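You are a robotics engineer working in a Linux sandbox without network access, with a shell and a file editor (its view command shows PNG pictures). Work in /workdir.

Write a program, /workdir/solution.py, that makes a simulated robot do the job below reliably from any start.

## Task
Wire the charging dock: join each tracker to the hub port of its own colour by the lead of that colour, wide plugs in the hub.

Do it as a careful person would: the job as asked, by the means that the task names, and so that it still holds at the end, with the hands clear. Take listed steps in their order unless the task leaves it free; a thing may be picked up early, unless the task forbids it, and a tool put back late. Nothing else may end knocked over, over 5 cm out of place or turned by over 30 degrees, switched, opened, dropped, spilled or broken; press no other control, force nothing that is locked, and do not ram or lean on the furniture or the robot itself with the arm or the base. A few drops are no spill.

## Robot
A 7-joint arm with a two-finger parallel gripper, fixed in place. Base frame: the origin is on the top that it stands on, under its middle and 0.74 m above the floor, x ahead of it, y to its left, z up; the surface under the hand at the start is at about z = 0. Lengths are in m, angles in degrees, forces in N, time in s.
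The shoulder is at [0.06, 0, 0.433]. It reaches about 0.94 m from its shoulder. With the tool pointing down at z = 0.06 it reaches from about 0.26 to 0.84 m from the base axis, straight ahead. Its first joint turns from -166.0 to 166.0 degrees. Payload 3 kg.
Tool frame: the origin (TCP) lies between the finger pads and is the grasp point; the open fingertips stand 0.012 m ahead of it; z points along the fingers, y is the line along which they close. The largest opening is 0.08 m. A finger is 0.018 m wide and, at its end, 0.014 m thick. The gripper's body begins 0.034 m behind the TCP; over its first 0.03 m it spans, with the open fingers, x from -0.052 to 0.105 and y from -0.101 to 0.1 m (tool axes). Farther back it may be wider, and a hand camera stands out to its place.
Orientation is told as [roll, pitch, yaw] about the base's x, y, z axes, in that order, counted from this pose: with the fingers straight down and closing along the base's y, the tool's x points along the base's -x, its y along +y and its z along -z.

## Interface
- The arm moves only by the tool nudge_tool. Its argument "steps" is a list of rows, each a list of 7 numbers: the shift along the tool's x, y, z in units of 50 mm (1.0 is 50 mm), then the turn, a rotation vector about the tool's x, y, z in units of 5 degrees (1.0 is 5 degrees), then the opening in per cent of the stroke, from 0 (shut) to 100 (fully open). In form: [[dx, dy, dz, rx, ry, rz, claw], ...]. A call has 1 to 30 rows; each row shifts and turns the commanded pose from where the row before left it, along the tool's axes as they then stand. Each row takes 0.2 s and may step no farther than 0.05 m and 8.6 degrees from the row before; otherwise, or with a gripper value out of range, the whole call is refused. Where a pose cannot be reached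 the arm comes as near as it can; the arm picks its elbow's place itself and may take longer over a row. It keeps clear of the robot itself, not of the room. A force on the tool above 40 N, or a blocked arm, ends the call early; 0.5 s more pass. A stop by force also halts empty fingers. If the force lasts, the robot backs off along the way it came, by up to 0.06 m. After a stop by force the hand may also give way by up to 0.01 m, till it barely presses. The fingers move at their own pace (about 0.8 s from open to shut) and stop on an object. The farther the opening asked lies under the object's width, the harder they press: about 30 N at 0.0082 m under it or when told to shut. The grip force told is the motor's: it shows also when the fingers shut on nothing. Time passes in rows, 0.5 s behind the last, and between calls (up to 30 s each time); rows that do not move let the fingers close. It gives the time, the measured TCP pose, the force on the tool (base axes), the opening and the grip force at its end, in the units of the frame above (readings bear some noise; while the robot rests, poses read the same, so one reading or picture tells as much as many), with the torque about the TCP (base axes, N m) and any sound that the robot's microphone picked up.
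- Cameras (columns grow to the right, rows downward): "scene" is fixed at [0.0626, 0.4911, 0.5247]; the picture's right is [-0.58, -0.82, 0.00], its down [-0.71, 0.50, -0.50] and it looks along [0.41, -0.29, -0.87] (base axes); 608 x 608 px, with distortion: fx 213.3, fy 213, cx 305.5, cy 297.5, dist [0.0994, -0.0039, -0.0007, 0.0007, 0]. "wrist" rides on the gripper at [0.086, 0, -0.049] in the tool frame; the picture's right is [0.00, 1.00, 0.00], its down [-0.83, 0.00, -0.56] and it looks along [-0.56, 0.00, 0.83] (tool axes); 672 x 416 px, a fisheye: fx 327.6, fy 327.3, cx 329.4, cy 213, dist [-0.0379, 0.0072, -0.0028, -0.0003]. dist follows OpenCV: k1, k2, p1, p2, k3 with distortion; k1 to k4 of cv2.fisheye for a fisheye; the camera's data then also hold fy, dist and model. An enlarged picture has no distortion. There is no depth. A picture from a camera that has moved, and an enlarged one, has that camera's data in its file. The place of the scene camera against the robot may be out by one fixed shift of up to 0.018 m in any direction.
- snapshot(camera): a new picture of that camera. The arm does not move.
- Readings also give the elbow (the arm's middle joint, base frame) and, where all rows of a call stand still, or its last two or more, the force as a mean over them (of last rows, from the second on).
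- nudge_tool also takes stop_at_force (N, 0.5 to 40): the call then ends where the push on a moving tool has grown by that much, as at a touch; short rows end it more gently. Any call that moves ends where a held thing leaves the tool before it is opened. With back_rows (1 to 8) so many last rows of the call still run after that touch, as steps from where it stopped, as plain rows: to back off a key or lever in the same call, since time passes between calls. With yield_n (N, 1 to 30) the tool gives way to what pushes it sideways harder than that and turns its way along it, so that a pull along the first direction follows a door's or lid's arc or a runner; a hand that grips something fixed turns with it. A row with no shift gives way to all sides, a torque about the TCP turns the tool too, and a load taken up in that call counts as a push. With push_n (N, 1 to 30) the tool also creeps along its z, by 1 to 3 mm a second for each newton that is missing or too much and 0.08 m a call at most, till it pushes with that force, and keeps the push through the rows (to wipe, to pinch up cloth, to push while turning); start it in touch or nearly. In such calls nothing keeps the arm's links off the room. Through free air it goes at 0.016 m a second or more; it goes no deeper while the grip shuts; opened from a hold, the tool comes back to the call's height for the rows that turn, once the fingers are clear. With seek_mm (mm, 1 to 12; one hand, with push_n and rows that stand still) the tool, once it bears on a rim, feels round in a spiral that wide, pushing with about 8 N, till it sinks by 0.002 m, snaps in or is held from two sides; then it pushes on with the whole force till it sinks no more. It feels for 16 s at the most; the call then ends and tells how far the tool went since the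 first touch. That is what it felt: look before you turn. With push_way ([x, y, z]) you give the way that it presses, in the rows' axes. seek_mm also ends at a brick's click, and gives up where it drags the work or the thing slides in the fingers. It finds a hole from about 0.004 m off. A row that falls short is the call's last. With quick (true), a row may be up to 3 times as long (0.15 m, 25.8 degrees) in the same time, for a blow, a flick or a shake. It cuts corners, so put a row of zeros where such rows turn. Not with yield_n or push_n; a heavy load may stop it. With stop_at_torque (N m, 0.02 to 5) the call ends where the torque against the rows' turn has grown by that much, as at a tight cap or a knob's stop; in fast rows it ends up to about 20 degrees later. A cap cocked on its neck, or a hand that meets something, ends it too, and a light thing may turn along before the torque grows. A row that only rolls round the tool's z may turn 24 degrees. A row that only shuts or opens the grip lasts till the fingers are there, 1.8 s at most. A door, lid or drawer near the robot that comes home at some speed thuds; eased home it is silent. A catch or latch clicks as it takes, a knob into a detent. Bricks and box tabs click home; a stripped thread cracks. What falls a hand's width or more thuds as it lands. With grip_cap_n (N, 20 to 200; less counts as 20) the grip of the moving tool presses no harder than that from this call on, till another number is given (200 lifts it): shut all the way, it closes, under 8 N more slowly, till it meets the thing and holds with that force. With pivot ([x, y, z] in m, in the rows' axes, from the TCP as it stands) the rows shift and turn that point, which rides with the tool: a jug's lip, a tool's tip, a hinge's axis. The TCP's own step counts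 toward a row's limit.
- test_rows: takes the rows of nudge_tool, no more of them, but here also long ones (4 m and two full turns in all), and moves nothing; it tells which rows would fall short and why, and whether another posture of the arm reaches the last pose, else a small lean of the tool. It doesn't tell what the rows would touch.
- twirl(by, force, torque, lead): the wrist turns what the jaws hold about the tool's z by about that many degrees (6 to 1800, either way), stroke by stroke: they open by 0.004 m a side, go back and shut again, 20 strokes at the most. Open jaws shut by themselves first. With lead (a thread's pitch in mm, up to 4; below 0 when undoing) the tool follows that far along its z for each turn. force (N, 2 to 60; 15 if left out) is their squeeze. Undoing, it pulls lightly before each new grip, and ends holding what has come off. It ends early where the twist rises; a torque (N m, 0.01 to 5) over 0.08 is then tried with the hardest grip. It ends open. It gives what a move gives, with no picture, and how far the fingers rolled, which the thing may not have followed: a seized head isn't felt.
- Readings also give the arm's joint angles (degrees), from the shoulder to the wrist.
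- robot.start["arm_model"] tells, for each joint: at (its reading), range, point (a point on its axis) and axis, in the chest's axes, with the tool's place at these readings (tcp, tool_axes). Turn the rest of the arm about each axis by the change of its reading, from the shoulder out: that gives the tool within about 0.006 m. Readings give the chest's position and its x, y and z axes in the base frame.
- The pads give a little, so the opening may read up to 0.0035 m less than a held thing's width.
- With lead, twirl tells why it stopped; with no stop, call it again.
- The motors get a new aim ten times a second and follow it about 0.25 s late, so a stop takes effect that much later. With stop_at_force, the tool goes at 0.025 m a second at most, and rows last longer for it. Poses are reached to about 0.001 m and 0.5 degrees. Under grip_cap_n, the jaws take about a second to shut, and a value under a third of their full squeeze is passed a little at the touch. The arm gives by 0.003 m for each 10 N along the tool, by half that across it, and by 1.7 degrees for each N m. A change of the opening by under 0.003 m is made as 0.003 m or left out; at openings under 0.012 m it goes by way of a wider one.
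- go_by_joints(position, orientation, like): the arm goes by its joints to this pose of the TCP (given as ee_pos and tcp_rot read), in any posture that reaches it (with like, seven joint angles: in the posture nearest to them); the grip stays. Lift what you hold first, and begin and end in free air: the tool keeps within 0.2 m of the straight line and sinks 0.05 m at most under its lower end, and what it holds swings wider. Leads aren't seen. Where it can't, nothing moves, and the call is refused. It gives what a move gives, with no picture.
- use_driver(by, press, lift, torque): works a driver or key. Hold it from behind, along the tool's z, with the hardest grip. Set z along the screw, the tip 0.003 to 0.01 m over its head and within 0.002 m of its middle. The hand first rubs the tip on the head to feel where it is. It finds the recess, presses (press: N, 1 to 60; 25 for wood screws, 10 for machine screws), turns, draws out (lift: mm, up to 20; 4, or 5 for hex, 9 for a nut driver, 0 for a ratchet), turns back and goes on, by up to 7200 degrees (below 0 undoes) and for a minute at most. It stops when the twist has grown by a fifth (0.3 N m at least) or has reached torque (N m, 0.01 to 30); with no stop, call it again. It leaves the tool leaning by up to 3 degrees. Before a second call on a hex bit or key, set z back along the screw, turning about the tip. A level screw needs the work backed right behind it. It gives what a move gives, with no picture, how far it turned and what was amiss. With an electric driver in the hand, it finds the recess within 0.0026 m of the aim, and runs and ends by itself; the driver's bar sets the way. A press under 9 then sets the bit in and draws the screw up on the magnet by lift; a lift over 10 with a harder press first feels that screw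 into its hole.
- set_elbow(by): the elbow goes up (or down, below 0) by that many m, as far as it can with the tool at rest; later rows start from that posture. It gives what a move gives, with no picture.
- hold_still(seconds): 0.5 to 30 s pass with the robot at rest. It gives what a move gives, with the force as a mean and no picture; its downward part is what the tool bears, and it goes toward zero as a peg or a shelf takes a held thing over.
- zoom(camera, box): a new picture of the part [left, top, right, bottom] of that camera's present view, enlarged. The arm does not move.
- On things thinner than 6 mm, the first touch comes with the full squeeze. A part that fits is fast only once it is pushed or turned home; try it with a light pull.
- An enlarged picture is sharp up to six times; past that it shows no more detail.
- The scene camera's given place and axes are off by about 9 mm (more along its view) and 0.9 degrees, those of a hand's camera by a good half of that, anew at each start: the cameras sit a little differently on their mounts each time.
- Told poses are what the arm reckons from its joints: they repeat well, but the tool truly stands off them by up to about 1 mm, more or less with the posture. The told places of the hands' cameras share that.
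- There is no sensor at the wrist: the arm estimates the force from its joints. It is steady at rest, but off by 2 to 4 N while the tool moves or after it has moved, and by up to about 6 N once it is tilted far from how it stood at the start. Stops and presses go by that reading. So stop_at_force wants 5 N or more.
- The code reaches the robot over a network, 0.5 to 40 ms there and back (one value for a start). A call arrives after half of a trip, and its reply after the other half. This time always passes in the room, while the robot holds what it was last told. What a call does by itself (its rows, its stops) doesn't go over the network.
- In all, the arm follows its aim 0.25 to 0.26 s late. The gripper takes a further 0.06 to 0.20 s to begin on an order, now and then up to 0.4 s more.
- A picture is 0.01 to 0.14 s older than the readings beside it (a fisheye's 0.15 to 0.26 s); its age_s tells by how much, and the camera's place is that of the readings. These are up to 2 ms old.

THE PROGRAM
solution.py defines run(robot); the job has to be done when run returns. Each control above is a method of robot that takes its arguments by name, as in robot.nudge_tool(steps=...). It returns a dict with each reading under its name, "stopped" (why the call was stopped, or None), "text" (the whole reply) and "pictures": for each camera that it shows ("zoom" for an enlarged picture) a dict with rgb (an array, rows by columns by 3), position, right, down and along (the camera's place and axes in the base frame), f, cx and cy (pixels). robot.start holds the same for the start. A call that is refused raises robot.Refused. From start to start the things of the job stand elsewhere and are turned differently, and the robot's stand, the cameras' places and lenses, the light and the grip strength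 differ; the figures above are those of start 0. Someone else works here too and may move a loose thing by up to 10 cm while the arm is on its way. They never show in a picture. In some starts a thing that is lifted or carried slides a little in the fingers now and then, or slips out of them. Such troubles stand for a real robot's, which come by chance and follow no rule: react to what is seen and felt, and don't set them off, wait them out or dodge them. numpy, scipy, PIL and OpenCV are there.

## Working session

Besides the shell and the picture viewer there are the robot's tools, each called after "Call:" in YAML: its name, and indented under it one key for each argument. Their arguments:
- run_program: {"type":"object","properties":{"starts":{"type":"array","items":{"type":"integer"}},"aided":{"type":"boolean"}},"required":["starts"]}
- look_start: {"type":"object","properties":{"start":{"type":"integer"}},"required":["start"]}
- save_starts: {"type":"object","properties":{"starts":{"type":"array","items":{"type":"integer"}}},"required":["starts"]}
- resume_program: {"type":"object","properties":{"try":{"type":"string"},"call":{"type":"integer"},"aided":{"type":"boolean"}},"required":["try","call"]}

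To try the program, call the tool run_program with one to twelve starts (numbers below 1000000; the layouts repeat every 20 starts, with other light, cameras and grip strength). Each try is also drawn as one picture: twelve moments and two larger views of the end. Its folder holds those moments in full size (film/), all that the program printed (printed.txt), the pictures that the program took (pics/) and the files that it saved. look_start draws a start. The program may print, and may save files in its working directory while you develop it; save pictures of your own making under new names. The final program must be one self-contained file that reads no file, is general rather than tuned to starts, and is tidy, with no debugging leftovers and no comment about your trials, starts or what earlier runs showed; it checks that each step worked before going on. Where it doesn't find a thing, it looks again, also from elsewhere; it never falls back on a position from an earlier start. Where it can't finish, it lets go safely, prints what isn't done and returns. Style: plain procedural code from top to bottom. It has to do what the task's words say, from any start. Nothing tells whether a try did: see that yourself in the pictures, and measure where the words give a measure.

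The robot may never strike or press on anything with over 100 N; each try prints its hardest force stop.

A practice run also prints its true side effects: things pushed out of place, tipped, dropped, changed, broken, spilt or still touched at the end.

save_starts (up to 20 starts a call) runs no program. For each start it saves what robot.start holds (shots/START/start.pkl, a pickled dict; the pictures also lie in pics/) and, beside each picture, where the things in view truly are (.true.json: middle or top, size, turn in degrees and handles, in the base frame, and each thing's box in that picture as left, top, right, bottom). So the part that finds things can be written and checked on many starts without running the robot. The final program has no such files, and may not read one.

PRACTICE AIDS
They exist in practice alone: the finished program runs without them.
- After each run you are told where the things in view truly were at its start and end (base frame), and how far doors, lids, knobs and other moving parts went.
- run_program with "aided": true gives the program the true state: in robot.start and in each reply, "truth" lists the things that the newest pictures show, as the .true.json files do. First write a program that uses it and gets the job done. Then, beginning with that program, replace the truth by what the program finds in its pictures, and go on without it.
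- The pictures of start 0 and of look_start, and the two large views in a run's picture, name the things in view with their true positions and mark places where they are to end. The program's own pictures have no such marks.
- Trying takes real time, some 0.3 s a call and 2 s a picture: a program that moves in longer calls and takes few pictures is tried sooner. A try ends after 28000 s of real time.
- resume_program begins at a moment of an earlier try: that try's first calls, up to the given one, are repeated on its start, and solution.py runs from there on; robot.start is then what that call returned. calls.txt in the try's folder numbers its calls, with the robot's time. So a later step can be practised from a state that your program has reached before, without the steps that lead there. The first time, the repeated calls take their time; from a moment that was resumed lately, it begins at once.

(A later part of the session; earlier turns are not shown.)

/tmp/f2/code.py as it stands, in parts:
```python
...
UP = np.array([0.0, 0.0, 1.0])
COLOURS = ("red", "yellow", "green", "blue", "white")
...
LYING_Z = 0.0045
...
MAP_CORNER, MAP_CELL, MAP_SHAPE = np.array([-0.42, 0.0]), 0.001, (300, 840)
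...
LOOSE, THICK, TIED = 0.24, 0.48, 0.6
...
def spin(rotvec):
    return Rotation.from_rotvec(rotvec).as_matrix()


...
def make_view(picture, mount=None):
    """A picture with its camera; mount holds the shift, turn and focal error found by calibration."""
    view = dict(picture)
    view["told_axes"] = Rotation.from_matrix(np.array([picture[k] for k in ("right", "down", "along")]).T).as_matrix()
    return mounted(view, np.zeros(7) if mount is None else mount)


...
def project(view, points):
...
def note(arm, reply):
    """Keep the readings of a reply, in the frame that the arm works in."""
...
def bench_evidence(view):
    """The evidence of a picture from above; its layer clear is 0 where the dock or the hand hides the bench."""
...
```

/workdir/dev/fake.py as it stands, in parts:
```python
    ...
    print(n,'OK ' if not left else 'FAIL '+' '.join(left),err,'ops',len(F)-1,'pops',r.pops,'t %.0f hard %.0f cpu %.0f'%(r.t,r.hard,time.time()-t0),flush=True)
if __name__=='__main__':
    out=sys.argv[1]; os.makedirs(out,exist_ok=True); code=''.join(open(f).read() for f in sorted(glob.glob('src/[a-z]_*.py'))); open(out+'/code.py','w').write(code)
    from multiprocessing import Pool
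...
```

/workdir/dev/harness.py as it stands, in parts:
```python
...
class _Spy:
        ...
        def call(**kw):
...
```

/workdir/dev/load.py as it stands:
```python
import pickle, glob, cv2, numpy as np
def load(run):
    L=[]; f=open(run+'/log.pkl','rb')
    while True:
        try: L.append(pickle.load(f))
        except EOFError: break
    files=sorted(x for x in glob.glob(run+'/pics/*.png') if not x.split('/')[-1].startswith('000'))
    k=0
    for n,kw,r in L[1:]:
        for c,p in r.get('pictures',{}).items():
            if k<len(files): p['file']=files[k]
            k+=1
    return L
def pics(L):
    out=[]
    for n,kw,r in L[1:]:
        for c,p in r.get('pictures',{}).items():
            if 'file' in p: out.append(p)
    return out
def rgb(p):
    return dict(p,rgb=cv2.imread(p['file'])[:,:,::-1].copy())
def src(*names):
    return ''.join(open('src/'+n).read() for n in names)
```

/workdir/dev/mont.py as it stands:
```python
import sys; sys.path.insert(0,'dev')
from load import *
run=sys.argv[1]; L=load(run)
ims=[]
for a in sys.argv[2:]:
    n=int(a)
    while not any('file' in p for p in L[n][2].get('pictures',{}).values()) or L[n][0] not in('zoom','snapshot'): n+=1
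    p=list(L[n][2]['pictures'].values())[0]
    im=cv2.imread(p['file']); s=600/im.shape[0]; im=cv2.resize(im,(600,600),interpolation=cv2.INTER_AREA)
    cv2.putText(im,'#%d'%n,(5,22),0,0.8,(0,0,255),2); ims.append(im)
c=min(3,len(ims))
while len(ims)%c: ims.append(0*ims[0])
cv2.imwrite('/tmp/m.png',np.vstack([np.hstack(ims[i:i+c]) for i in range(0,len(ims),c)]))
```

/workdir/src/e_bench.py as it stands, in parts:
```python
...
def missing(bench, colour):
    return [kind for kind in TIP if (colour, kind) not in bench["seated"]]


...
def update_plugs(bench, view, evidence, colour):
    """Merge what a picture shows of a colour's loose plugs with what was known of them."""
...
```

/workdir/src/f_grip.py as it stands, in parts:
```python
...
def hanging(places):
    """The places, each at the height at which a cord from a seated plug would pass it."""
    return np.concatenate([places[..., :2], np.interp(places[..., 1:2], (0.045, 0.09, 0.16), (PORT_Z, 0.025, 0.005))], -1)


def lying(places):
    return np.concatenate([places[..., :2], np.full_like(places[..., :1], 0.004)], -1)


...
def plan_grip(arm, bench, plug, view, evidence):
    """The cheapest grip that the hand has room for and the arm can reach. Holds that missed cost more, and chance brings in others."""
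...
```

```bash
cd /workdir && cat > dev/ins.py <<'E'
import sys,re; sys.path.insert(0,'dev')
from load import *
np.set_printoptions(suppress=True,linewidth=200)
U={'wide':dict(green=-58,red=-29,yellow=0,white=29,blue=58),'narrow':dict(green=-262,white=-190,blue=-118,red=118,yellow=190)}
only=sys.argv[1]
for run in sys.argv[2:]:
    L=load(run); n=0; names={}; name=None
    for l in open(run+'/trace.txt'):
        m=re.match(r'\s+#(\d+)',l)
        if m: n=int(m[1]); names[n]=name
        if l.startswith('====='): w=l.split(); name=(w[2],w[1])
        if l.startswith('calibration'): o=np.array([float(x) for x in re.findall(r'\[(.*?)\]',l)[1].split()][:2]+[0])
    o=np.round((o-[0,21,0])/25)*25+[0,21,0]
    for n,(f,kw,r) in enumerate(L):
        if 'seek_mm' in kw:
            snap='snap' in str(r.get('heard'))
            if only=='bad' and snap or only=='good' and not snap: continue
            k,c=names[n]; p=o+[U[k][c],0,34]; print(run[-7:],k,c)
            for i in range(n-1,n+(1 if snap else 4)):
                r=L[i][2]
                if 'ee_pos' not in r: continue
                t=[t for t in r.get('truth',[]) if t['name']==f'{k} {c} plug']
                print('  #%d t%.1f'%(i,r['t']),(np.array(r['ee_pos'])*1000-p).round(1),r['tcp_rot'],'F',r.get('mean force',r['force']),'w',r['gripper_width'],*( [(np.array(t[0]['centre'])*1000-p).round().astype(int),t[0]['yaw'],t[0]['tilt']] if t else []),r.get('heard',''),(r['stopped'] or '')[:60])
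E
python3 dev/ins.py bad runs/014_start41 runs/014_start43 runs/014_start46;  python3 dev/ins.py good runs/014_start41 runs/014_start43 runs/014_start46 | cut -c1-150
```

```text
start41 wide red
  #74 t117.2 [ 1.2 49.1 12.7] [-0.2, 7.0, 84.7] F [0.7, 3.6, 0.2] w 0.0049 [-1 23  6] 176.0 98  
  #75 t129.4 [ 2.3 19.3  6.9] [-0.1, 8.0, 84.0] F [0.91, 5.36, -0.16] w 0.0 [-4  5 14] -180.0 142  stopped in row 3: the held thing left the tool; the commande
  #76 t131.9 [ 1.4 76.7 57. ] [0.1, 7.5, 84.5] F [-0.4, -1.4, 0.7] w 0.0 [ -3  22 -29] 144.0 90  
  #77 t133.0 [ 1.3 76.9 56.9] [-0.3, 7.4, 84.4] F [-0.02, -2.17, -0.08] w 0.0119 [ -3  22 -29] 144.0 90  
  #78 t134.1 [ 0.7 77.1 57.3] [-0.3, 7.5, 84.4] F [0.6, -2.3, 0.5] w 0.0119 [ -3  22 -29] 144.0 90  
start41 wide blue
  #134 t216.8 [ 0.1 28.2  9.1] [0.0, 33.9, 90.2] F [1.6, -0.2, -0.5] w 0.0151 [ 0 24  0] -180.0 90  
  #135 t226.5 [ 0.4 21.8  9.9] [-0.9, 32.4, 88.4] F [-0.15, 6.22, 0.82] w 0.0151 [ 0 18  1] 179.0 89  stopped in row 3: it sank and bears again, or is held from t
  #136 t228.4 [-0.3 20.  12.8] [-1.3, 30.7, 89.1] F [1.5, -2.2, 1.1] w 0.0151 [ 0 17  3] -180.0 82  stopped in row 5: the force on the tool changed by as much a
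  #137 t230.4 [-0.3 20.  12.7] [-1.2, 30.8, 89.1] F [0.57, -2.33, 1.81] w 0.0191 [ 0 18  1] -179.0 88  
  #138 t231.8 [-0.4 19.8 56.9] [-1.1, 30.3, 89.3] F [0.8, -1.0, 2.6] w 0.0191 [ 0 18  1] -179.0 88  
start41 wide white
  #204 t330.0 [ 0.1 29.  12.6] [-0.1, 13.8, 90.3] F [0.0, -2.2, 0.3] w 0.0151 [ 0 25  1] -180.0 90  
  #205 t337.2 [ 0.2 21.  16.7] [0.7, 10.6, 90.6] F [0.36, 7.95, -0.58] w 0.0151 [ 0 18  3] -180.0 81  stopped in row 3: it sank and bears again, or is held from t
  #206 t338.7 [ 0.1 11.1 19.8] [0.3, 9.4, 90.9] F [1.6, 20.3, 4.7] w 0.0148 [ 0 19  5] -179.0 75  
  #207 t340.1 [ 0.  11.2 19.5] [0.3, 9.5, 90.9] F [1.5, -0.12, 2.18] w 0.0186 [-1 20  2] -178.0 85  
  #208 t341.2 [-0.9 11.  21.9] [0.0, 9.3, 90.3] F [1.2, -0.2, -0.9] w 0.0186 [-1 20  2] -178.0 85  stopped in row 3: the force on the tool passed its limit at 
start43 wide green
  #46 t65.6 [-0.6 28.8 14.2] [0.0, 14.1, 88.8] F [-0.9, 0.3, 0.5] w 0.015 [-1 24  1] 180.0 90  
  #47 t72.6 [ 1.2 22.6 15.9] [1.0, 12.6, 88.3] F [-0.9, 7.7, -0.81] w 0.0147 [ 1 19  2] 178.0 85  stopped in row 3: it sank and bears again, or is held from t
  #48 t74.1 [ 1.  13.3 18.4] [0.9, 11.2, 88.5] F [-4.2, 24.9, 0.5] w 0.0147 [ 1 18  3] 178.0 80  
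  #49 t75.5 [ 1.  13.4 18.3] [0.8, 11.2, 88.4] F [-1.43, -0.22, -0.09] w 0.0185 [ 0 18  2] 180.0 86  
  #50 t76.6 [ 0.3 10.6 23.1] [1.6, 11.2, 89.9] F [-1.6, 0.1, -2.1] w 0.0185 [ 0 18  2] 180.0 86  stopped in row 3: the force on the tool passed its limit at 
start43 wide red
  #260 t399.2 [ 0.5 46.8 13.8] [0.2, 5.6, 87.7] F [-1.2, 0.9, -0.2] w 0.005 [ 0 22  3] 180.0 90  
  #261 t402.9 [-0.3 38.8 14.9] [0.3, 3.4, 87.9] F [-0.35, 9.09, -0.35] w 0.0 [ 0 15  0] 178.0 91  stopped in row 3: the held thing left the tool; the commande
  #262 t404.7 [ 0.8 35.7 18.6] [-0.1, 1.7, 88.3] F [-1.4, -0.5, -1.2] w 0.0 [ 0 14 -1] 180.0 93 snap stopped in row 5: the force on the tool changed by as much a
  #263 t405.7 [ 0.8 35.6 18.5] [-0.1, 1.7, 88.3] F [-1.37, -0.52, -1.13] w 0.012 [ 0 14 -1] 180.0 93  
  #264 t407.0 [-0.1 35.2 55.9] [-0.1, 1.8, 88.3] F [-0.1, 0.1, 0.9] w 0.012 [ 0 14 -1] 180.0 93  
start46 wide yellow
  #61 t81.2 [-0.9 29.3 13.1] [0.0, 14.1, 89.8] F [0.5, -0.1, 0.7] w 0.0152 [-1 25  1] -180.0 89  
  #62 t96.6 [-0.8 20.9 16.4] [-1.3, 7.9, 90.2] F [0.74, 9.39, 0.21] w 0.0152 [ 0 18  4] -179.0 80  stopped in row 3: it sank and bears again, or is held from t
  #63 t98.1 [-0.9 10.5 18.8] [-1.6, 6.6, 90.3] F [-1.9, 25.9, -0.6] w 0.0147 [ 0 18  3] -179.0 83  
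  #64 t99.4 [-0.9 10.6 18.6] [-1.6, 6.6, 90.2] F [0.61, 1.43, -0.02] w 0.0187 [ 0 18  2] -180.0 86  
  #65 t100.5 [-0.6 10.1 19.4] [-1.9, 6.2, 90.1] F [0.5, 1.5, 0.5] w 0.0187 [ 0 18  2] -180.0 86  stopped in row 3: the force on the tool passed its limit at 
start46 wide blue
  #88 t130.8 [-1.1 30.  12.6] [0.0, 24.8, 89.4] F [-0.7, -0.4, 0.3] w 0.0152 [-1 25  0] -180.0 90  
  #89 t137.8 [ 0.6 21.9 11.6] [0.0, 24.3, 88.5] F [-0.2, 7.79, 0.54] w 0.0152 [ 1 17  0] 178.0 91  stopped in row 3: it sank and bears again, or is held from t
  #90 t139.3 [-0.4 18.  13. ] [-0.2, 22.5, 89.4] F [-2.2, 32.5, -7.0] w 0.0152 [ 0 14  1] 180.0 88 snap 
  #91 t140.7 [-0.4 18.1 13. ] [-0.2, 22.5, 89.4] F [-0.59, -0.32, -0.21] w 0.0191 [ 0 14  1] -180.0 88  
  #92 t141.8 [-1.7 12.8 16.8] [1.0, 22.2, 90.5] F [0.2, 1.6, 1.1] w 0.0191 [ 0 14  1] -180.0 88  stopped in row 3: the force on the tool passed its limit at 
start46 narrow blue
  #103 t159.1 [-0.3 26.1 13.1] [-0.2, 14.2, 90.6] F [-0.1, 0.6, -0.2] w 0.0114 [-1 24  0] 180.0 90  
  #104 t170.0 [ 0.3 19.4 16.3] [-0.6, 10.5, 89.2] F [-0.65, 8.9, 1.72] w 0.0112 [ 0 19  3] 179.0 83  stopped in row 3: it sank and bears again, or is held from t
  #105 t171.6 [ 0.2 16.3 19.9] [-0.4, 9.0, 89.2] F [-2.4, 25.5, 5.8] w 0.0112 [ 1 18  6] 179.0 74  
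  #106 t173.1 [ 0.1 16.3 19.8] [-0.4, 9.1, 89.1] F [0.01, 1.44, 0.42] w 0.0152 [ 2 19  2] 176.0 84  
  #107 t174.4 [ 0.2  6.6 52.4] [-0.5, 10.4, 89.2] F [-0.3, -0.1, -0.2] w 0.0152 [ 2 19  2] 175.0 84  
start46 wide white
  #155 t233.6 [-0.3 50.9 10.7] [-0.1, 7.2, 87.6] F [-0.5, 1.1, 0.0] w 0.0048 [-1 25  1] 179.0 90  
  #156 t251.0 [ 0.7 42.8 10.4] [-0.5, 6.8, 87.6] F [0.53, 7.81, -0.12] w 0.0048 [ 0 17  0] 179.0 91  
  #157 t252.8 [ 0.  36.8 12.2] [-1.8, 4.9, 88.1] F [-0.1, 1.3, -0.8] w 0.0053 [ 0 14  1] 180.0 88 snap stopped in row 5: the force on the tool passed its limit at 
  #158 t253.8 [ 0.1 37.1 12.3] [-1.8, 4.9, 88.1] F [-0.31, 1.76, 0.0] w 0.0123 [ 0 14  0] 179.0 89  
  #159 t255.1 [-0.2 36.6 56.8] [-1.8, 4.9, 88.1] F [-0.4, 0.4, -0.2] w 0.0123 [ 0 14  0] 179.0 89  
start41 narrow green
  #30 t41.1 [ 0.6 25.3 11.9] [0.1, 25.0, 90.2] F [0.7, -1.7, -1.7] w 0.0113 [ 1 23  0] -180.0 90  
  #31 t48.0 [ 0.1 17.4 12.4] [0.5, 22.6, 90.4] F [-0.71, 7.27, 0.34] w 0.0113 [ 0 15  1] -180.0 88 snap stopped in row 3: it sank and bears again, or 
start41 wide green
  #45 t68.5 [ 0.9 29.1 12. ] [0.1, 24.9, 90.1] F [-0.6, -1.1, 0.7] w 0.0151 [ 1 25  0] -180.0 90  
  #46 t78.5 [ 0.1 17.6 13.1] [-0.1, 22.5, 90.6] F [0.66, 6.28, 1.11] w 0.0151 [ 0 14  1] -179.0 86 snap stopped in row 3: it sank and bears again, or 
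start41 narrow red
  #59 t95.1 [ 0.  25.9 10.7] [0.2, 14.0, 90.3] F [1.3, -2.5, 0.7] w 0.0113 [ 0 24  0] -180.0 90  
  #60 t98.8 [ 0.4 15.9 12.1] [-0.1, 11.1, 90.2] F [0.9, 8.74, -0.02] w 0.0113 [ 0 15  1] -180.0 87 snap stopped in row 3: it sank and bears again, or 
start41 wide red
  #119 t193.8 [ 0.2 50.  11.5] [0.0, 7.0, 92.4] F [-0.3, -2.1, 0.2] w 0.0052 [ 0 26  0] -180.0 90  
  #120 t197.6 [-0.2 37.4 12.2] [-0.7, 3.4, 92.3] F [-0.41, 7.77, 0.36] w 0.0052 [ 0 14  0] -180.0 89 snap stopped in row 3: it sank and bears again, o
start41 narrow blue
  #182 t294.6 [ 0.3 24.6 12.5] [0.2, 25.0, 90.1] F [0.3, -2.5, 0.4] w 0.0113 [ 0 23  0] -180.0 93  
  #183 t298.5 [ 0.3 15.3 13.6] [0.1, 21.2, 90.1] F [0.26, 8.1, 0.06] w 0.0113 [ 0 15  1] 180.0 88 snap stopped in row 3: it sank and bears again, or i
start41 narrow white
  #263 t409.7 [-0.1 25.7 11.2] [0.2, 24.5, 90.2] F [1.7, -2.0, 1.4] w 0.0113 [ 0 23  2] 180.0 95  
  #264 t414.5 [ 0.5 17.1 10. ] [0.8, 21.5, 90.3] F [-0.21, 8.46, 0.21] w 0.0113 [ 0 15  0] 180.0 89 snap stopped in row 3: it sank and bears again, or
start43 narrow green
  #32 t41.4 [ 0.2 28.7 11.1] [0.0, 24.9, 90.0] F [-0.7, -1.6, 0.1] w 0.0115 [ 0 25  1] 180.0 90  
  #33 t46.6 [ 0.4 18.4 11.6] [-0.9, 22.7, 89.8] F [1.11, 8.51, -0.43] w 0.0115 [ 0 15  1] -180.0 88 snap stopped in row 3: it sank and bears again, or
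start43 narrow yellow
  #72 t105.1 [-0.2 30.  10.7] [0.2, 13.9, 89.8] F [-1.1, 0.1, -0.1] w 0.0115 [-1 23  0] -180.0 90  
  #73 t111.2 [-0.1 21.3 13. ] [0.0, 11.6, 89.9] F [-2.01, 8.19, -1.5] w 0.0115 [ 0 15  2] -180.0 85 snap stopped in row 3: it sank and bears again, or
start43 wide yellow
  #86 t128.1 [ 0.2 28.3 12.2] [0.1, 14.1, 89.7] F [0.2, 1.0, 0.4] w 0.015 [ 0 25  0] 180.0 90  
  #87 t135.5 [ 0.1 16.8 12.8] [-1.7, 11.4, 89.5] F [-0.77, 8.71, -0.08] w 0.015 [ 0 14  1] 180.0 87 snap stopped in row 3: it sank and bears again, or
start43 wide blue
  #102 t156.7 [ 0.  33.5 12.1] [-0.2, 35.0, 88.8] F [-1.1, -0.4, 1.3] w 0.015 [-1 24  1] -180.0 90  
  #103 t160.6 [ 0.  22.4 12.9] [-0.6, 32.2, 89.4] F [0.34, 10.12, 0.6] w 0.015 [ 0 14  1] -180.0 87 snap stopped in row 3: it sank and bears again, or
start43 narrow blue
  #131 t197.9 [ 0.3 47.2 10.8] [0.0, 6.9, 88.5] F [-1.0, -0.1, -0.6] w 0.005 [ 0 24  0] 180.0 90  
  #132 t201.7 [ 0.6 37.3 11.9] [0.5, 2.7, 88.8] F [0.23, 10.07, -1.05] w 0.0047 [ 0 15  0] 180.0 89 snap stopped in row 3: it sank and bears again, or
start43 narrow blue
  #171 t261.2 [-0.5 26.7 13. ] [0.1, 25.3, 89.8] F [-0.2, -1.6, 0.1] w 0.0115 [-1 24  0] 180.0 90  
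  #172 t266.0 [ 0.2 17.2 14.4] [-0.7, 21.2, 89.7] F [-1.06, 9.27, -0.15] w 0.0115 [ 0 15  1] 180.0 85 snap stopped in row 3: it sank and bears again, 
start43 narrow green
  #192 t293.1 [-0.1 26.9 10.2] [-0.2, 14.2, 89.6] F [0.3, -0.4, 1.6] w 0.0115 [ 0 24  0] 180.0 90  
  #193 t296.8 [ 0.2 16.8 11.6] [0.1, 12.4, 89.9] F [-0.25, 8.26, 0.34] w 0.0115 [ 0 15  1] -180.0 88 snap stopped in row 3: it sank and bears again, o
start43 wide white
  #208 t316.3 [-1.1 49.5  8.8] [-0.3, 7.1, 88.2] F [-1.0, 0.7, 0.4] w 0.0047 [-1 24  0] -180.0 90  
  #209 t320.4 [ 0.1 38.1 10.6] [-0.7, 3.2, 89.2] F [-0.47, 11.4, 0.51] w 0.0045 [ 0 14  0] 180.0 89 snap stopped in row 3: it sank and bears again, or
start43 narrow white
  #244 t376.1 [ 0.4 25.9 10.9] [0.2, 25.0, 90.7] F [-0.8, -0.5, 1.1] w 0.0115 [ 0 24  1] -179.0 87  
  #245 t379.5 [ 0.2 16.9 12.3] [0.2, 22.1, 90.2] F [-1.23, 10.32, 0.89] w 0.0115 [ 0 15  2] -180.0 83 snap stopped in row 3: it sank and bears again, 
start46 narrow yellow
  #32 t39.5 [-1.6 25.8 10. ] [0.1, 14.0, 90.3] F [-0.7, -0.1, 0.6] w 0.0114 [-1 23  0] 180.0 91  
  #33 t43.5 [-0.5 16.8 10.8] [0.0, 11.5, 90.1] F [0.18, 10.74, -0.8] w 0.0114 [ 0 15  1] -180.0 88 snap stopped in row 3: it sank and bears again, or 
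start46 narrow white
  #179 t283.6 [ 0.1 26.3 12. ] [0.4, 25.2, 90.5] F [-0.3, -0.5, 0.9] w 0.0114 [ 0 23  0] -179.0 90  
  #180 t290.8 [-0.6 18.1 12.5] [-0.1, 24.3, 91.4] F [0.59, 7.27, 0.58] w 0.0114 [ 0 15  0] -178.0 89 snap stopped in row 3: it sank and bears again, o
start46 narrow green
  #218 t348.0 [-0.5 26.6 11.8] [0.1, 25.3, 90.0] F [0.8, 0.1, 0.1] w 0.0114 [ 0 24  0] 180.0 91  
  #219 t351.6 [ 0.  16.6 13.3] [-0.1, 22.5, 89.8] F [0.31, 9.35, -0.26] w 0.0114 [ 0 15  1] 180.0 87 snap stopped in row 3: it sank and bears again, o
start46 wide red
  #241 t378.4 [ 0.  51.6  9.5] [0.1, 6.8, 87.6] F [0.1, -0.2, 0.2] w 0.0046 [ 0 25  0] 180.0 90  
  #242 t383.9 [ 0.  39.6  9. ] [0.1, 4.1, 88.4] F [0.48, 9.33, -0.34] w 0.0046 [ 0 14  0] 180.0 91 snap stopped in row 3: it sank and bears again, or 
```

```bash
cd /workdir && cat > dev/tr.py <<'E'
import sys,re; sys.path.insert(0,'dev')
from load import *
np.set_printoptions(suppress=True,linewidth=200)
# tr.py RUN first last name...: the calls in the dock's frame with the true places of these plugs (gw, rn, ...)
run=sys.argv[1]; L=load(run); C=dict(r='red',y='yellow',g='green',b='blue',w='white'); K=dict(w='wide',n='narrow')
for l in open(run+'/trace.txt'):
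    if l.startswith('calibration'): o=np.array([float(x) for x in re.findall(r'\[(.*?)\]',l)[1].split()][:2]+[0])
o=np.round((o-[0,21,0])/25)*25+[0,21,0]
for i in range(int(sys.argv[2]),int(sys.argv[3])+1):
    f,kw,r=L[i]
    if 'ee_pos' not in r: continue
    s=''
    for a in sys.argv[4:]:
        for t in r.get('truth',[]):
            if t['name']==f'{K[a[1]]} {C[a[0]]} plug': s+=' %s %s %d %d'%(a,(np.array(t['centre'])*1000-o).round().astype(int),t['yaw']%360-180,t['tilt'])
    print('#%d t%.0f'%(i,r['t']),(np.array(r['ee_pos'])*1000-o).round(1),np.round(r['tcp_rot']).astype(int),'F',np.round(r.get('mean force',r['force'])).astype(int),'w%.1f'%(r['gripper_width']*1000),s,r.get('heard',''),(r['stopped'] or '')[11:60])
E
python3 dev/tr.py runs/014_start41 140 152 bw; python3 dev/tr.py runs/014_start41 208 222 ww;  python3 dev/tr.py runs/014_start46 107 120 bn; python3 dev/tr.py runs/014_start43 50 64 gw; python3 dev/tr.py runs/014_start46 65 78 yw
```

```text
#141 t235 [ 57.3 108.7 125.4] [ 0 30 90] F [ 0 -1  0] w19.1  bw [58 18 35] 1 88  
#143 t238 [57.3 41.6 64.8] [ 0  7 90] F [ 0 -1  2] w12.2  bw [58 18 35] 1 88  
#144 t239 [57.1 41.6 44.9] [ 0  7 90] F [ 2 -2  1] w12.2  bw [57 18 31] 2 98  
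#145 t240 [57.  41.6 44.9] [ 0  7 90] F [ 2 -2  1] w0.0  bw [57 19 31] 4 98  
#146 t241 [57.1 41.6 45. ] [ 0  7 90] F [ 2 -2  1] w11.9  bw [55 19 31] 7 98  
#147 t242 [57.1 41.1 91.1] [ 0  7 90] F [ 0 -1  1] w11.9  bw [55 19 31] 9 98  
#148 t244 [ 57.  108.5 126.2] [ 0 30 90] F [ 0 -2  2] w11.9  bw [55 19 31] 9 98  
#150 t246 [189.1 189.1 185. ] [ 0 30 90] F [0 0 0] w11.9  bw [55 19 31] 9 98  
#152 t249 [-21.8 187.7 186. ] [ 0 30 90] F [ 1 -2  2] w11.9  bw [55 19 31] 9 98  
#208 t341 [28.1 11.  55.9] [ 0  9 90] F [ 1  0 -1] w18.6  ww [28 20 36] 2 85  row 3: the force on the tool passed its limit at 
#209 t343 [ 27.8 108.6 126.1] [ 0 30 90] F [ 1 -2  0] w18.6  ww [28 20 36] 2 85  
#211 t345 [ 28.7 108.6 125.8] [ 0 30 90] F [ 0 -2  1] w18.6  ww [28 20 36] 2 85  
#213 t347 [27.9 42.8 65. ] [ 0  8 90] F [-1 -2  1] w12.5  ww [28 20 36] 2 85  
#214 t349 [27.8 43.  44.8] [ 0  8 90] F [-1 -3  0] w12.5  ww [28 20 31] 2 98  
#215 t350 [27.7 42.9 44.9] [ 0  7 90] F [ 0 -2  1] w0.0  ww [28 20 31] 2 98  
#216 t351 [27.7 42.9 44.9] [ 0  7 90] F [ 0 -2  1] w11.9  ww [28 20 31] 2 98  
#217 t352 [27.1 42.2 91.5] [ 0  7 90] F [ 0 -4  0] w11.9  ww [28 20 31] 2 98  
#218 t354 [ 29.1 109.3 126.6] [ 0 30 90] F [ 2 -1  1] w11.9  ww [28 20 31] 2 98  
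#220 t356 [ 28.7 108.5 125.8] [ 0 30 90] F [ 0 -1  2] w11.9  ww [28 20 31] 2 98  
#222 t358 [27.4 43.7 64.6] [ 0  7 90] F [ 0 -1  1] w11.9  ww [28 20 31] 2 98  
#107 t174 [-117.8    6.6   86.4] [ 0 10 89] F [0 0 0] w15.2  bn [-116   19   36] -5 84  
#108 t176 [-118.8  108.9  124.2] [ 0 30 90] F [0 0 1] w15.2  bn [-116   19   36] -5 84  
#110 t178 [-118.7  108.9  124.2] [ 0 30 90] F [0 0 2] w15.2  bn [-116   19   36] -5 84  
#112 t180 [-117.5   40.9   63.3] [ 0  7 90] F [0 1 1] w12.1  bn [-116   19   36] -5 84  
#113 t181 [-118.1   41.    42.7] [ 0  7 90] F [0 0 0] w12.1  bn [-116   19   32] -5 96  
#114 t182 [-118.1   41.4   42.6] [ 0  7 90] F [-1  1  0] w0.0  bn [-118   18   30] -1 101  
#115 t183 [-117.7   41.2   42.7] [ 0  7 90] F [0 3 1] w12.1  bn [-118   19   31] 0 100  
#116 t184 [-117.8   41.    89.2] [ 0  7 90] F [ 0  0 -1] w12.1  bn [-117   19   32] -4 96  
#117 t186 [-118.7  109.1  124.6] [ 0 30 90] F [ 0 -1  0] w12.1  bn [-117   19   32] -4 96  
#119 t188 [-118.5  109.1  124.5] [ 0 30 90] F [ 0 -1 -1] w12.1  bn [-117   19   32] -4 96  
#50 t77 [-57.7  10.6  57.1] [ 2 11 90] F [-2  0 -2] w18.5  gw [-58  18  36] 0 86  row 3: the force on the tool passed its limit at 
#51 t78 [-57.5 109.4 124.4] [ 0 30 89] F [ 0 -2  0] w18.5  gw [-58  18  36] 0 86  
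#53 t80 [-58.  109.5 124. ] [ 0 30 89] F [ 0 -2  0] w18.5  gw [-58  18  36] 0 86  
#55 t83 [-58.1  42.7  63.6] [ 0  7 90] F [-2 -2  0] w12.5  gw [-58  18  36] 0 86  
#56 t84 [-58.3  42.4  43.3] [ 0  7 90] F [-2  0  1] w12.5  gw [-58  18  36] 0 86  
#57 t85 [-58.3  42.4  43.3] [ 0  7 90] F [-1  0  1] w5.0  gw [-58  18  36] 1 86  
#58 t87 [-57.8  37.1  45.2] [ 0  5 90] F [-1  2 -1] w5.0  gw [-58  14  35] 0 86 snap row 6: the force on the tool changed by as much a
#59 t89 [-57.6  37.1  45.6] [ 0  5 90] F [-1  1 -1] w12.0  gw [-58  14  35] 1 87  
#60 t90 [-57.4  37.1  90.4] [ 0  5 90] F [ 0 -1  0] w12.0  gw [-58  14  35] 1 87  
#61 t91 [-58.4 109.6 124.5] [ 0 30 90] F [-1 -1 -1] w12.0  gw [-58  14  35] 1 87  
#63 t94 [ 32.2  88.7 104.1] [ 0 30 90] F [-1 -1  0] w12.0  gw [-58  14  35] 1 87  
#65 t100 [-0.6 10.1 53.4] [-2  6 90] F [0 2 0] w18.7  yw [ 0 18 36] 0 86  row 3: the force on the tool passed its limit at 
#66 t102 [ -1.6 108.5 124.7] [ 0 30 90] F [1 0 1] w18.7  yw [ 0 18 36] 0 86  
#68 t104 [ -1.2 108.5 124.6] [ 0 30 90] F [0 0 0] w18.7  yw [ 0 18 36] 0 86  
#70 t106 [-1.2 41.9 63.2] [ 0  7 90] F [-2  0  1] w12.8  yw [ 0 18 36] 0 86  
#71 t108 [-0.8 42.1 43. ] [ 0  7 90] F [-1  1  1] w12.8  yw [ 0 18 35] 0 86  
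#72 t109 [-0.8 42.1 43. ] [ 0  7 90] F [-1  1  1] w5.3  yw [ 0 18 35] 1 86  
#73 t110 [-0.8 38.2 44.9] [ 0  5 91] F [ 0 -5 -2] w5.3  yw [ 0 14 35] 1 86 snap row 5: the force on the tool changed by as much a
#74 t112 [-0.8 38.2 44.8] [ 0  5 91] F [0 1 1] w12.1  yw [ 0 14 35] 1 86  
#75 t113 [-1.2 40.4 91.2] [ 0  5 91] F [-1  0  1] w12.1  yw [ 0 14 35] 0 87  
#76 t114 [ -1.2 109.3 125.1] [ 0 30 90] F [-1  0  1] w12.1  yw [ 0 14 35] 0 87  
#78 t116 [-111.   115.5  104.4] [ 0 30 90] F [0 0 0] w12.1  yw [ 0 14 35] 0 87  
```

```bash
cd /workdir && python3 dev/mont.py runs/014_start43 92 101 137 145 222 267; python3 dev/tr.py runs/014_start43 95 101 bw gn;  python3 dev/tr.py runs/014_start43 139 154 gn bn
```

```text
#95 t145 [-146.5   61.    56.3] [ 0 35 92] F [-1 -2  2] w31.0  bw [-136   85    5] -18 90 gn [-261   15   34] -2 90  
#96 t148 [-146.2   60.4   16.2] [ 0 35 92] F [-1 -2  1] w31.0  bw [-136   85    5] -18 90 gn [-261   15   34] -2 90  
#97 t149 [-136.9   90.6   16.1] [ 0 35 92] F [ 0 -2  0] w31.0  bw [-136   85    5] -18 90 gn [-261   15   34] -2 90  
#98 t150 [-136.9   90.6   16.1] [ 0 35 92] F [ 0 -2  1] w15.0  bw [-137   81    5] 3 90 gn [-261   15   34] -2 90  
#99 t152 [-128.   117.1   18.1] [ 0 35 92] F [-2 -2  0] w15.0  bw [-128  108    7] 3 90 gn [-261   15   34] -2 90  
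#100 t155 [57.9 58.9 90.1] [ 0 35 90] F [-1 -3  0] w15.0  bw [58 50 79] 1 90 gn [-27  41   5] 37 90 pop 
#140 t211 [-49.2 116.7  57. ] [ 0  7 96] F [-1 -1  0] w11.8  gn [-30  20   5] 51 90 bn [-118   15   34] 0 89  
#141 t215 [-71.7  89.1  15.3] [ 0  7 96] F [-1  0  6] w12.0  gn [-31  11   5] 69 90 bn [-118   15   34] -1 90  
#142 t216 [-72.9  89.2  14.8] [ 0  7 96] F [-2 -1  8] w0.0  gn [-27  11   5] 69 90 bn [-118   15   34] -1 90  
#143 t218 [-73.   89.2  15.4] [ 1  7 96] F [0 0 1] w12.0  gn [-27  12   5] 64 90 bn [-118   15   34] -1 90  
#144 t219 [-71.8  88.9  89.4] [ 0  7 96] F [-1  1 -1] w12.0  gn [-28  12   5] 65 90 bn [-118   15   34] 0 90  
#145 t221 [-39.1  88.6 104.4] [ 0 30 90] F [-2 -1  1] w12.0  gn [-28  12   5] 65 90 bn [-118   15   34] 0 90  
#148 t224 [-81.1  66.5  56.4] [ 0 20 89] F [-1 -2  1] w18.0  gn [-28  12   5] 65 90 bn [-118   15   34] 0 90  
#149 t228 [-89.5  89.3  15.9] [ 0 20 89] F [-1 -2  0] w18.0  gn [-28  13   5] 62 90 bn [-118   15   34] 0 91  
#150 t229 [-89.4  89.4  15.9] [ 0 20 89] F [-1 -2  0] w1.8  gn [-36  11   5] 68 90 bn [-118   15   34] 0 91  
#151 t231 [-144.5  114.7   17.1] [ 0 20 88] F [ 2 -2 -1] w1.8  gn [-94  32   5] 60 90 bn [-202   39    5] -17 87 pop 
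#153 t235 [-85.1 191.4  56.6] [ 0 20  5] F [-2 -2  0] w1.8  gn [-156  137   10] -18 68 bn [-207   63    5] -57 90  
#154 t237 [-85.5 191.1  15.8] [ 0 20  5] F [-1 -1  0] w1.8  gn [-168  137    5] -29 90 bn [-207   63    5] -57 90  
```

View /tmp/m.png

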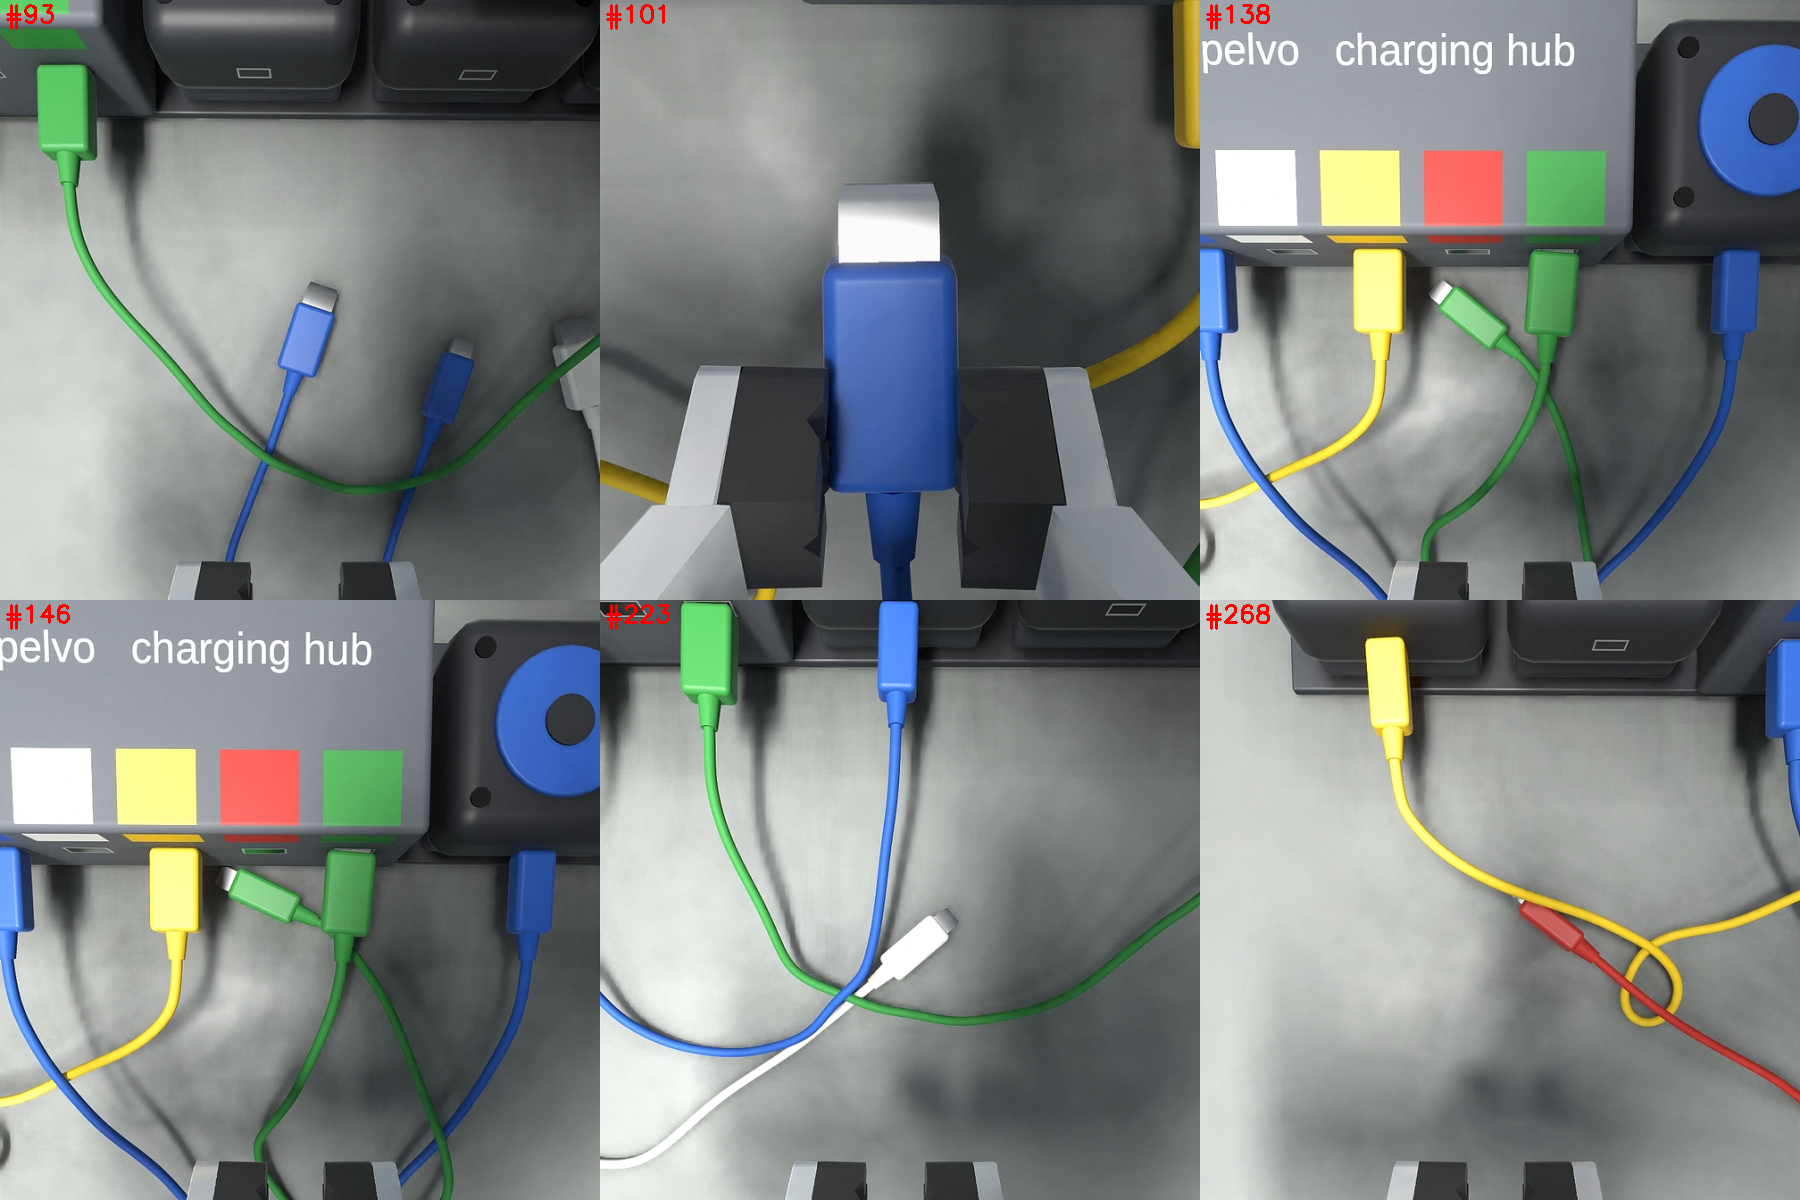

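```bash
cd /workdir && cat > dev/rp.py <<'E'
"""Replay the grip planning on a real run's pictures: rp.py RUN call...  (call = the zoom before '=====')"""
import sys,re,glob; sys.path.insert(0,'dev')
from load import *
np.set_printoptions(suppress=True,linewidth=200,legacy='1.25')
exec(''.join(open(f).read() for f in sorted(glob.glob('src/[a-z]_*.py'))))
PORTS={('green','wide'):-0.058,('red','wide'):-0.029,('yellow','wide'):0,('white','wide'):0.029,('blue','wide'):0.058,('green','narrow'):-0.262,('white','narrow'):-0.19,('blue','narrow'):-0.118,('red','narrow'):0.118,('yellow','narrow'):0.19}
in_reach=lambda *a:True
def setup(run):
    L=load(run); names={}; n=0
    for l in open(run+'/trace.txt'):
        m=re.match(r'\s+#(\d+)',l)
        if m: n=int(m[1])
        if l.startswith('=====') and 'proud' not in l: names[n]=tuple(l.split()[1:3])
        if l.startswith('calibration'): g=re.findall(r'\[(.*?)\]',l); mount=np.array(g[0].split(),float)/1000; o=np.array(g[1].split(),float)/1000
    return L,names,mount,np.r_[o[:2],0],spin(UP*o[3])
def view_at(S,n):
    L,names,mount,o,F=S; i=n
    while 'ee_pos' not in L[i][2]: i-=1
    arm=dict(origin=o,frame=F,mount=mount,popped=False,opening=.02); note(arm,L[i][2])
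    v=make_view(rgb(list(L[n][2]['pictures'].values())[0]),mount)
    return arm,dict(v,centre=(v['centre']-o)@F,axes=F.T@v['axes'],tool=arm['pos'],tool_axes=arm['axes'])
def truth_at(S,n):
    T={}
    for f,kw,r in S[0][:n+1]:
        for t in r.get('truth',[]): T[t['name']]=t
    return {(k.split()[1],k.split()[0]):((np.array(t['centre'])-S[3])@S[4],np.radians(t['yaw']+90),t['tilt']) for k,t in T.items() if k.endswith('plug')}
def bench_at(S,n):
    T=truth_at(S,n); seated={k for k,t in T.items() if t[0][2]>.025 and t[0][1]<.022}
    return dict(ports=PORTS,seated=seated,proud=set(),tries=dict.fromkeys(PORTS,1),missed={k:[] for k in PORTS},map={c:np.zeros(MAP_SHAPE,np.float32) for c in COLOURS},
        plugs=[dict(colour=k[0],kind=k[1],pose=np.r_[t[0][:2],LYING_Z,t[1],0],score=1,wideness=.3 if k[1]=='wide' else -.3,**{'on edge':False}) for k,t in T.items() if k not in seated])
if __name__=='__main__':
    ims=[]
    for a in sys.argv[1:]:
        if a.startswith('runs'): S=setup(a); continue
        n=int(a); arm,view=view_at(S,n); bench=bench_at(S,n); ev=bench_evidence(view); c,k=S[1][n]
        for cc in COLOURS:
            if missing(bench,cc): update_plugs(bench,view,ev,cc)
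        plug=[p for p in bench['plugs'] if (p['colour'],p['kind'])==(c,k)][0]
        keep={}; _c=clutter_round
        def clutter_round(*a): keep['c']=_c(*a); keep['cord']=a[-1]; return keep['c']
        print(n,c,k,end=' '); g=plan_grip(arm,bench,plug,view,ev); clutter_round=_c; low,w,air=keep['c'][:3]
        im=view['rgb'][:,:,::-1].copy()
        def dots(P,col,r=1):
            for p in project(view,P): cv2.circle(im,tuple(np.clip(p,-999,9999).astype(int).tolist()),r,col,-1)
        for wt,col in ((LOOSE,(255,255,0)),(THICK,(0,128,255)),(TIED,(255,0,255))): dots(lying(low[w==wt]),col,2)
        dots(hanging(air),(0,0,0),1); dots(keep['cord'],(0,255,255),2)
        if g:
            for t,col in ((g['path'][0],(255,255,255)),(g['tip'],(0,0,255))):
                for s in (-1,1):
                    Q=np.array([(x,s*(g['opening']/2+y),0) for x,y in ((-.009,0),(.009,0),(.009,.014),(-.009,.014))])@g['axes'].T+t
                    cv2.polylines(im,[project(view,Q).astype(np.int32)],True,col,2)
        cv2.putText(im,'#%d %s %s'%(n,c,k),(5,26),0,0.9,(0,0,255),2); ims.append(cv2.resize(im,(560,560),interpolation=cv2.INTER_AREA))
    c=min(3,len(ims))
    while len(ims)%c: ims.append(0*ims[0])
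    cv2.imwrite('/tmp/m.png',np.vstack([np.hstack(ims[i:i+c]) for i in range(0,len(ims),c)]))
E
python3 dev/rp.py runs/014_start43 93 223 runs/014_start41 100 126 163 270 runs/014_start46 24 79 186
```

```text
93 blue wide grip body at 1 tilt 35 turn 19 roll 0 open 31 run-in 31 step [0. 0.] out [ 9. 27.] price 3.42 refused 0
223 white narrow grip cord at -100 tilt 7 turn 13 roll 0 open 18 run-in 0 step [0. 0.] out [45. 39.] price 5.08 refused 0
100 red wide grip any at 10 tilt 7 turn 0 roll 8 open 22 run-in 0 step [0. 0.] out [0. 0.] price 3.46 refused 0
126 blue wide grip body at 0 tilt 25 turn 0 roll 0 open 22 run-in 11 step [0. 0.] out [0. 0.] price 1.50 refused 0
163 blue narrow grip body at 0 tilt 14 turn 0 roll 0 open 18 run-in 0 step [0. 0.] out [17.  6.] price 0.72 refused 0
270 yellow wide grip cord at -70 tilt 7 turn -5 roll 0 open 12 run-in 0 step [0. 0.] out [-7. 60.] price 4.12 refused 0
24 yellow narrow grip body at 0 tilt 14 turn -19 roll 0 open 27 run-in 0 step [0. 0.] out [-5. 11.] price 3.37 refused 0
79 blue wide grip body at 0 tilt 25 turn 10 roll 0 open 26 run-in 31 step [0. 0.] out [ 5. 28.] price 2.85 refused 0
186 green narrow grip cord at -82 tilt 7 turn 0 roll 0 open 12 run-in 0 step [18. 16.] out [44. 41.] price 6.22 refused 0
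```

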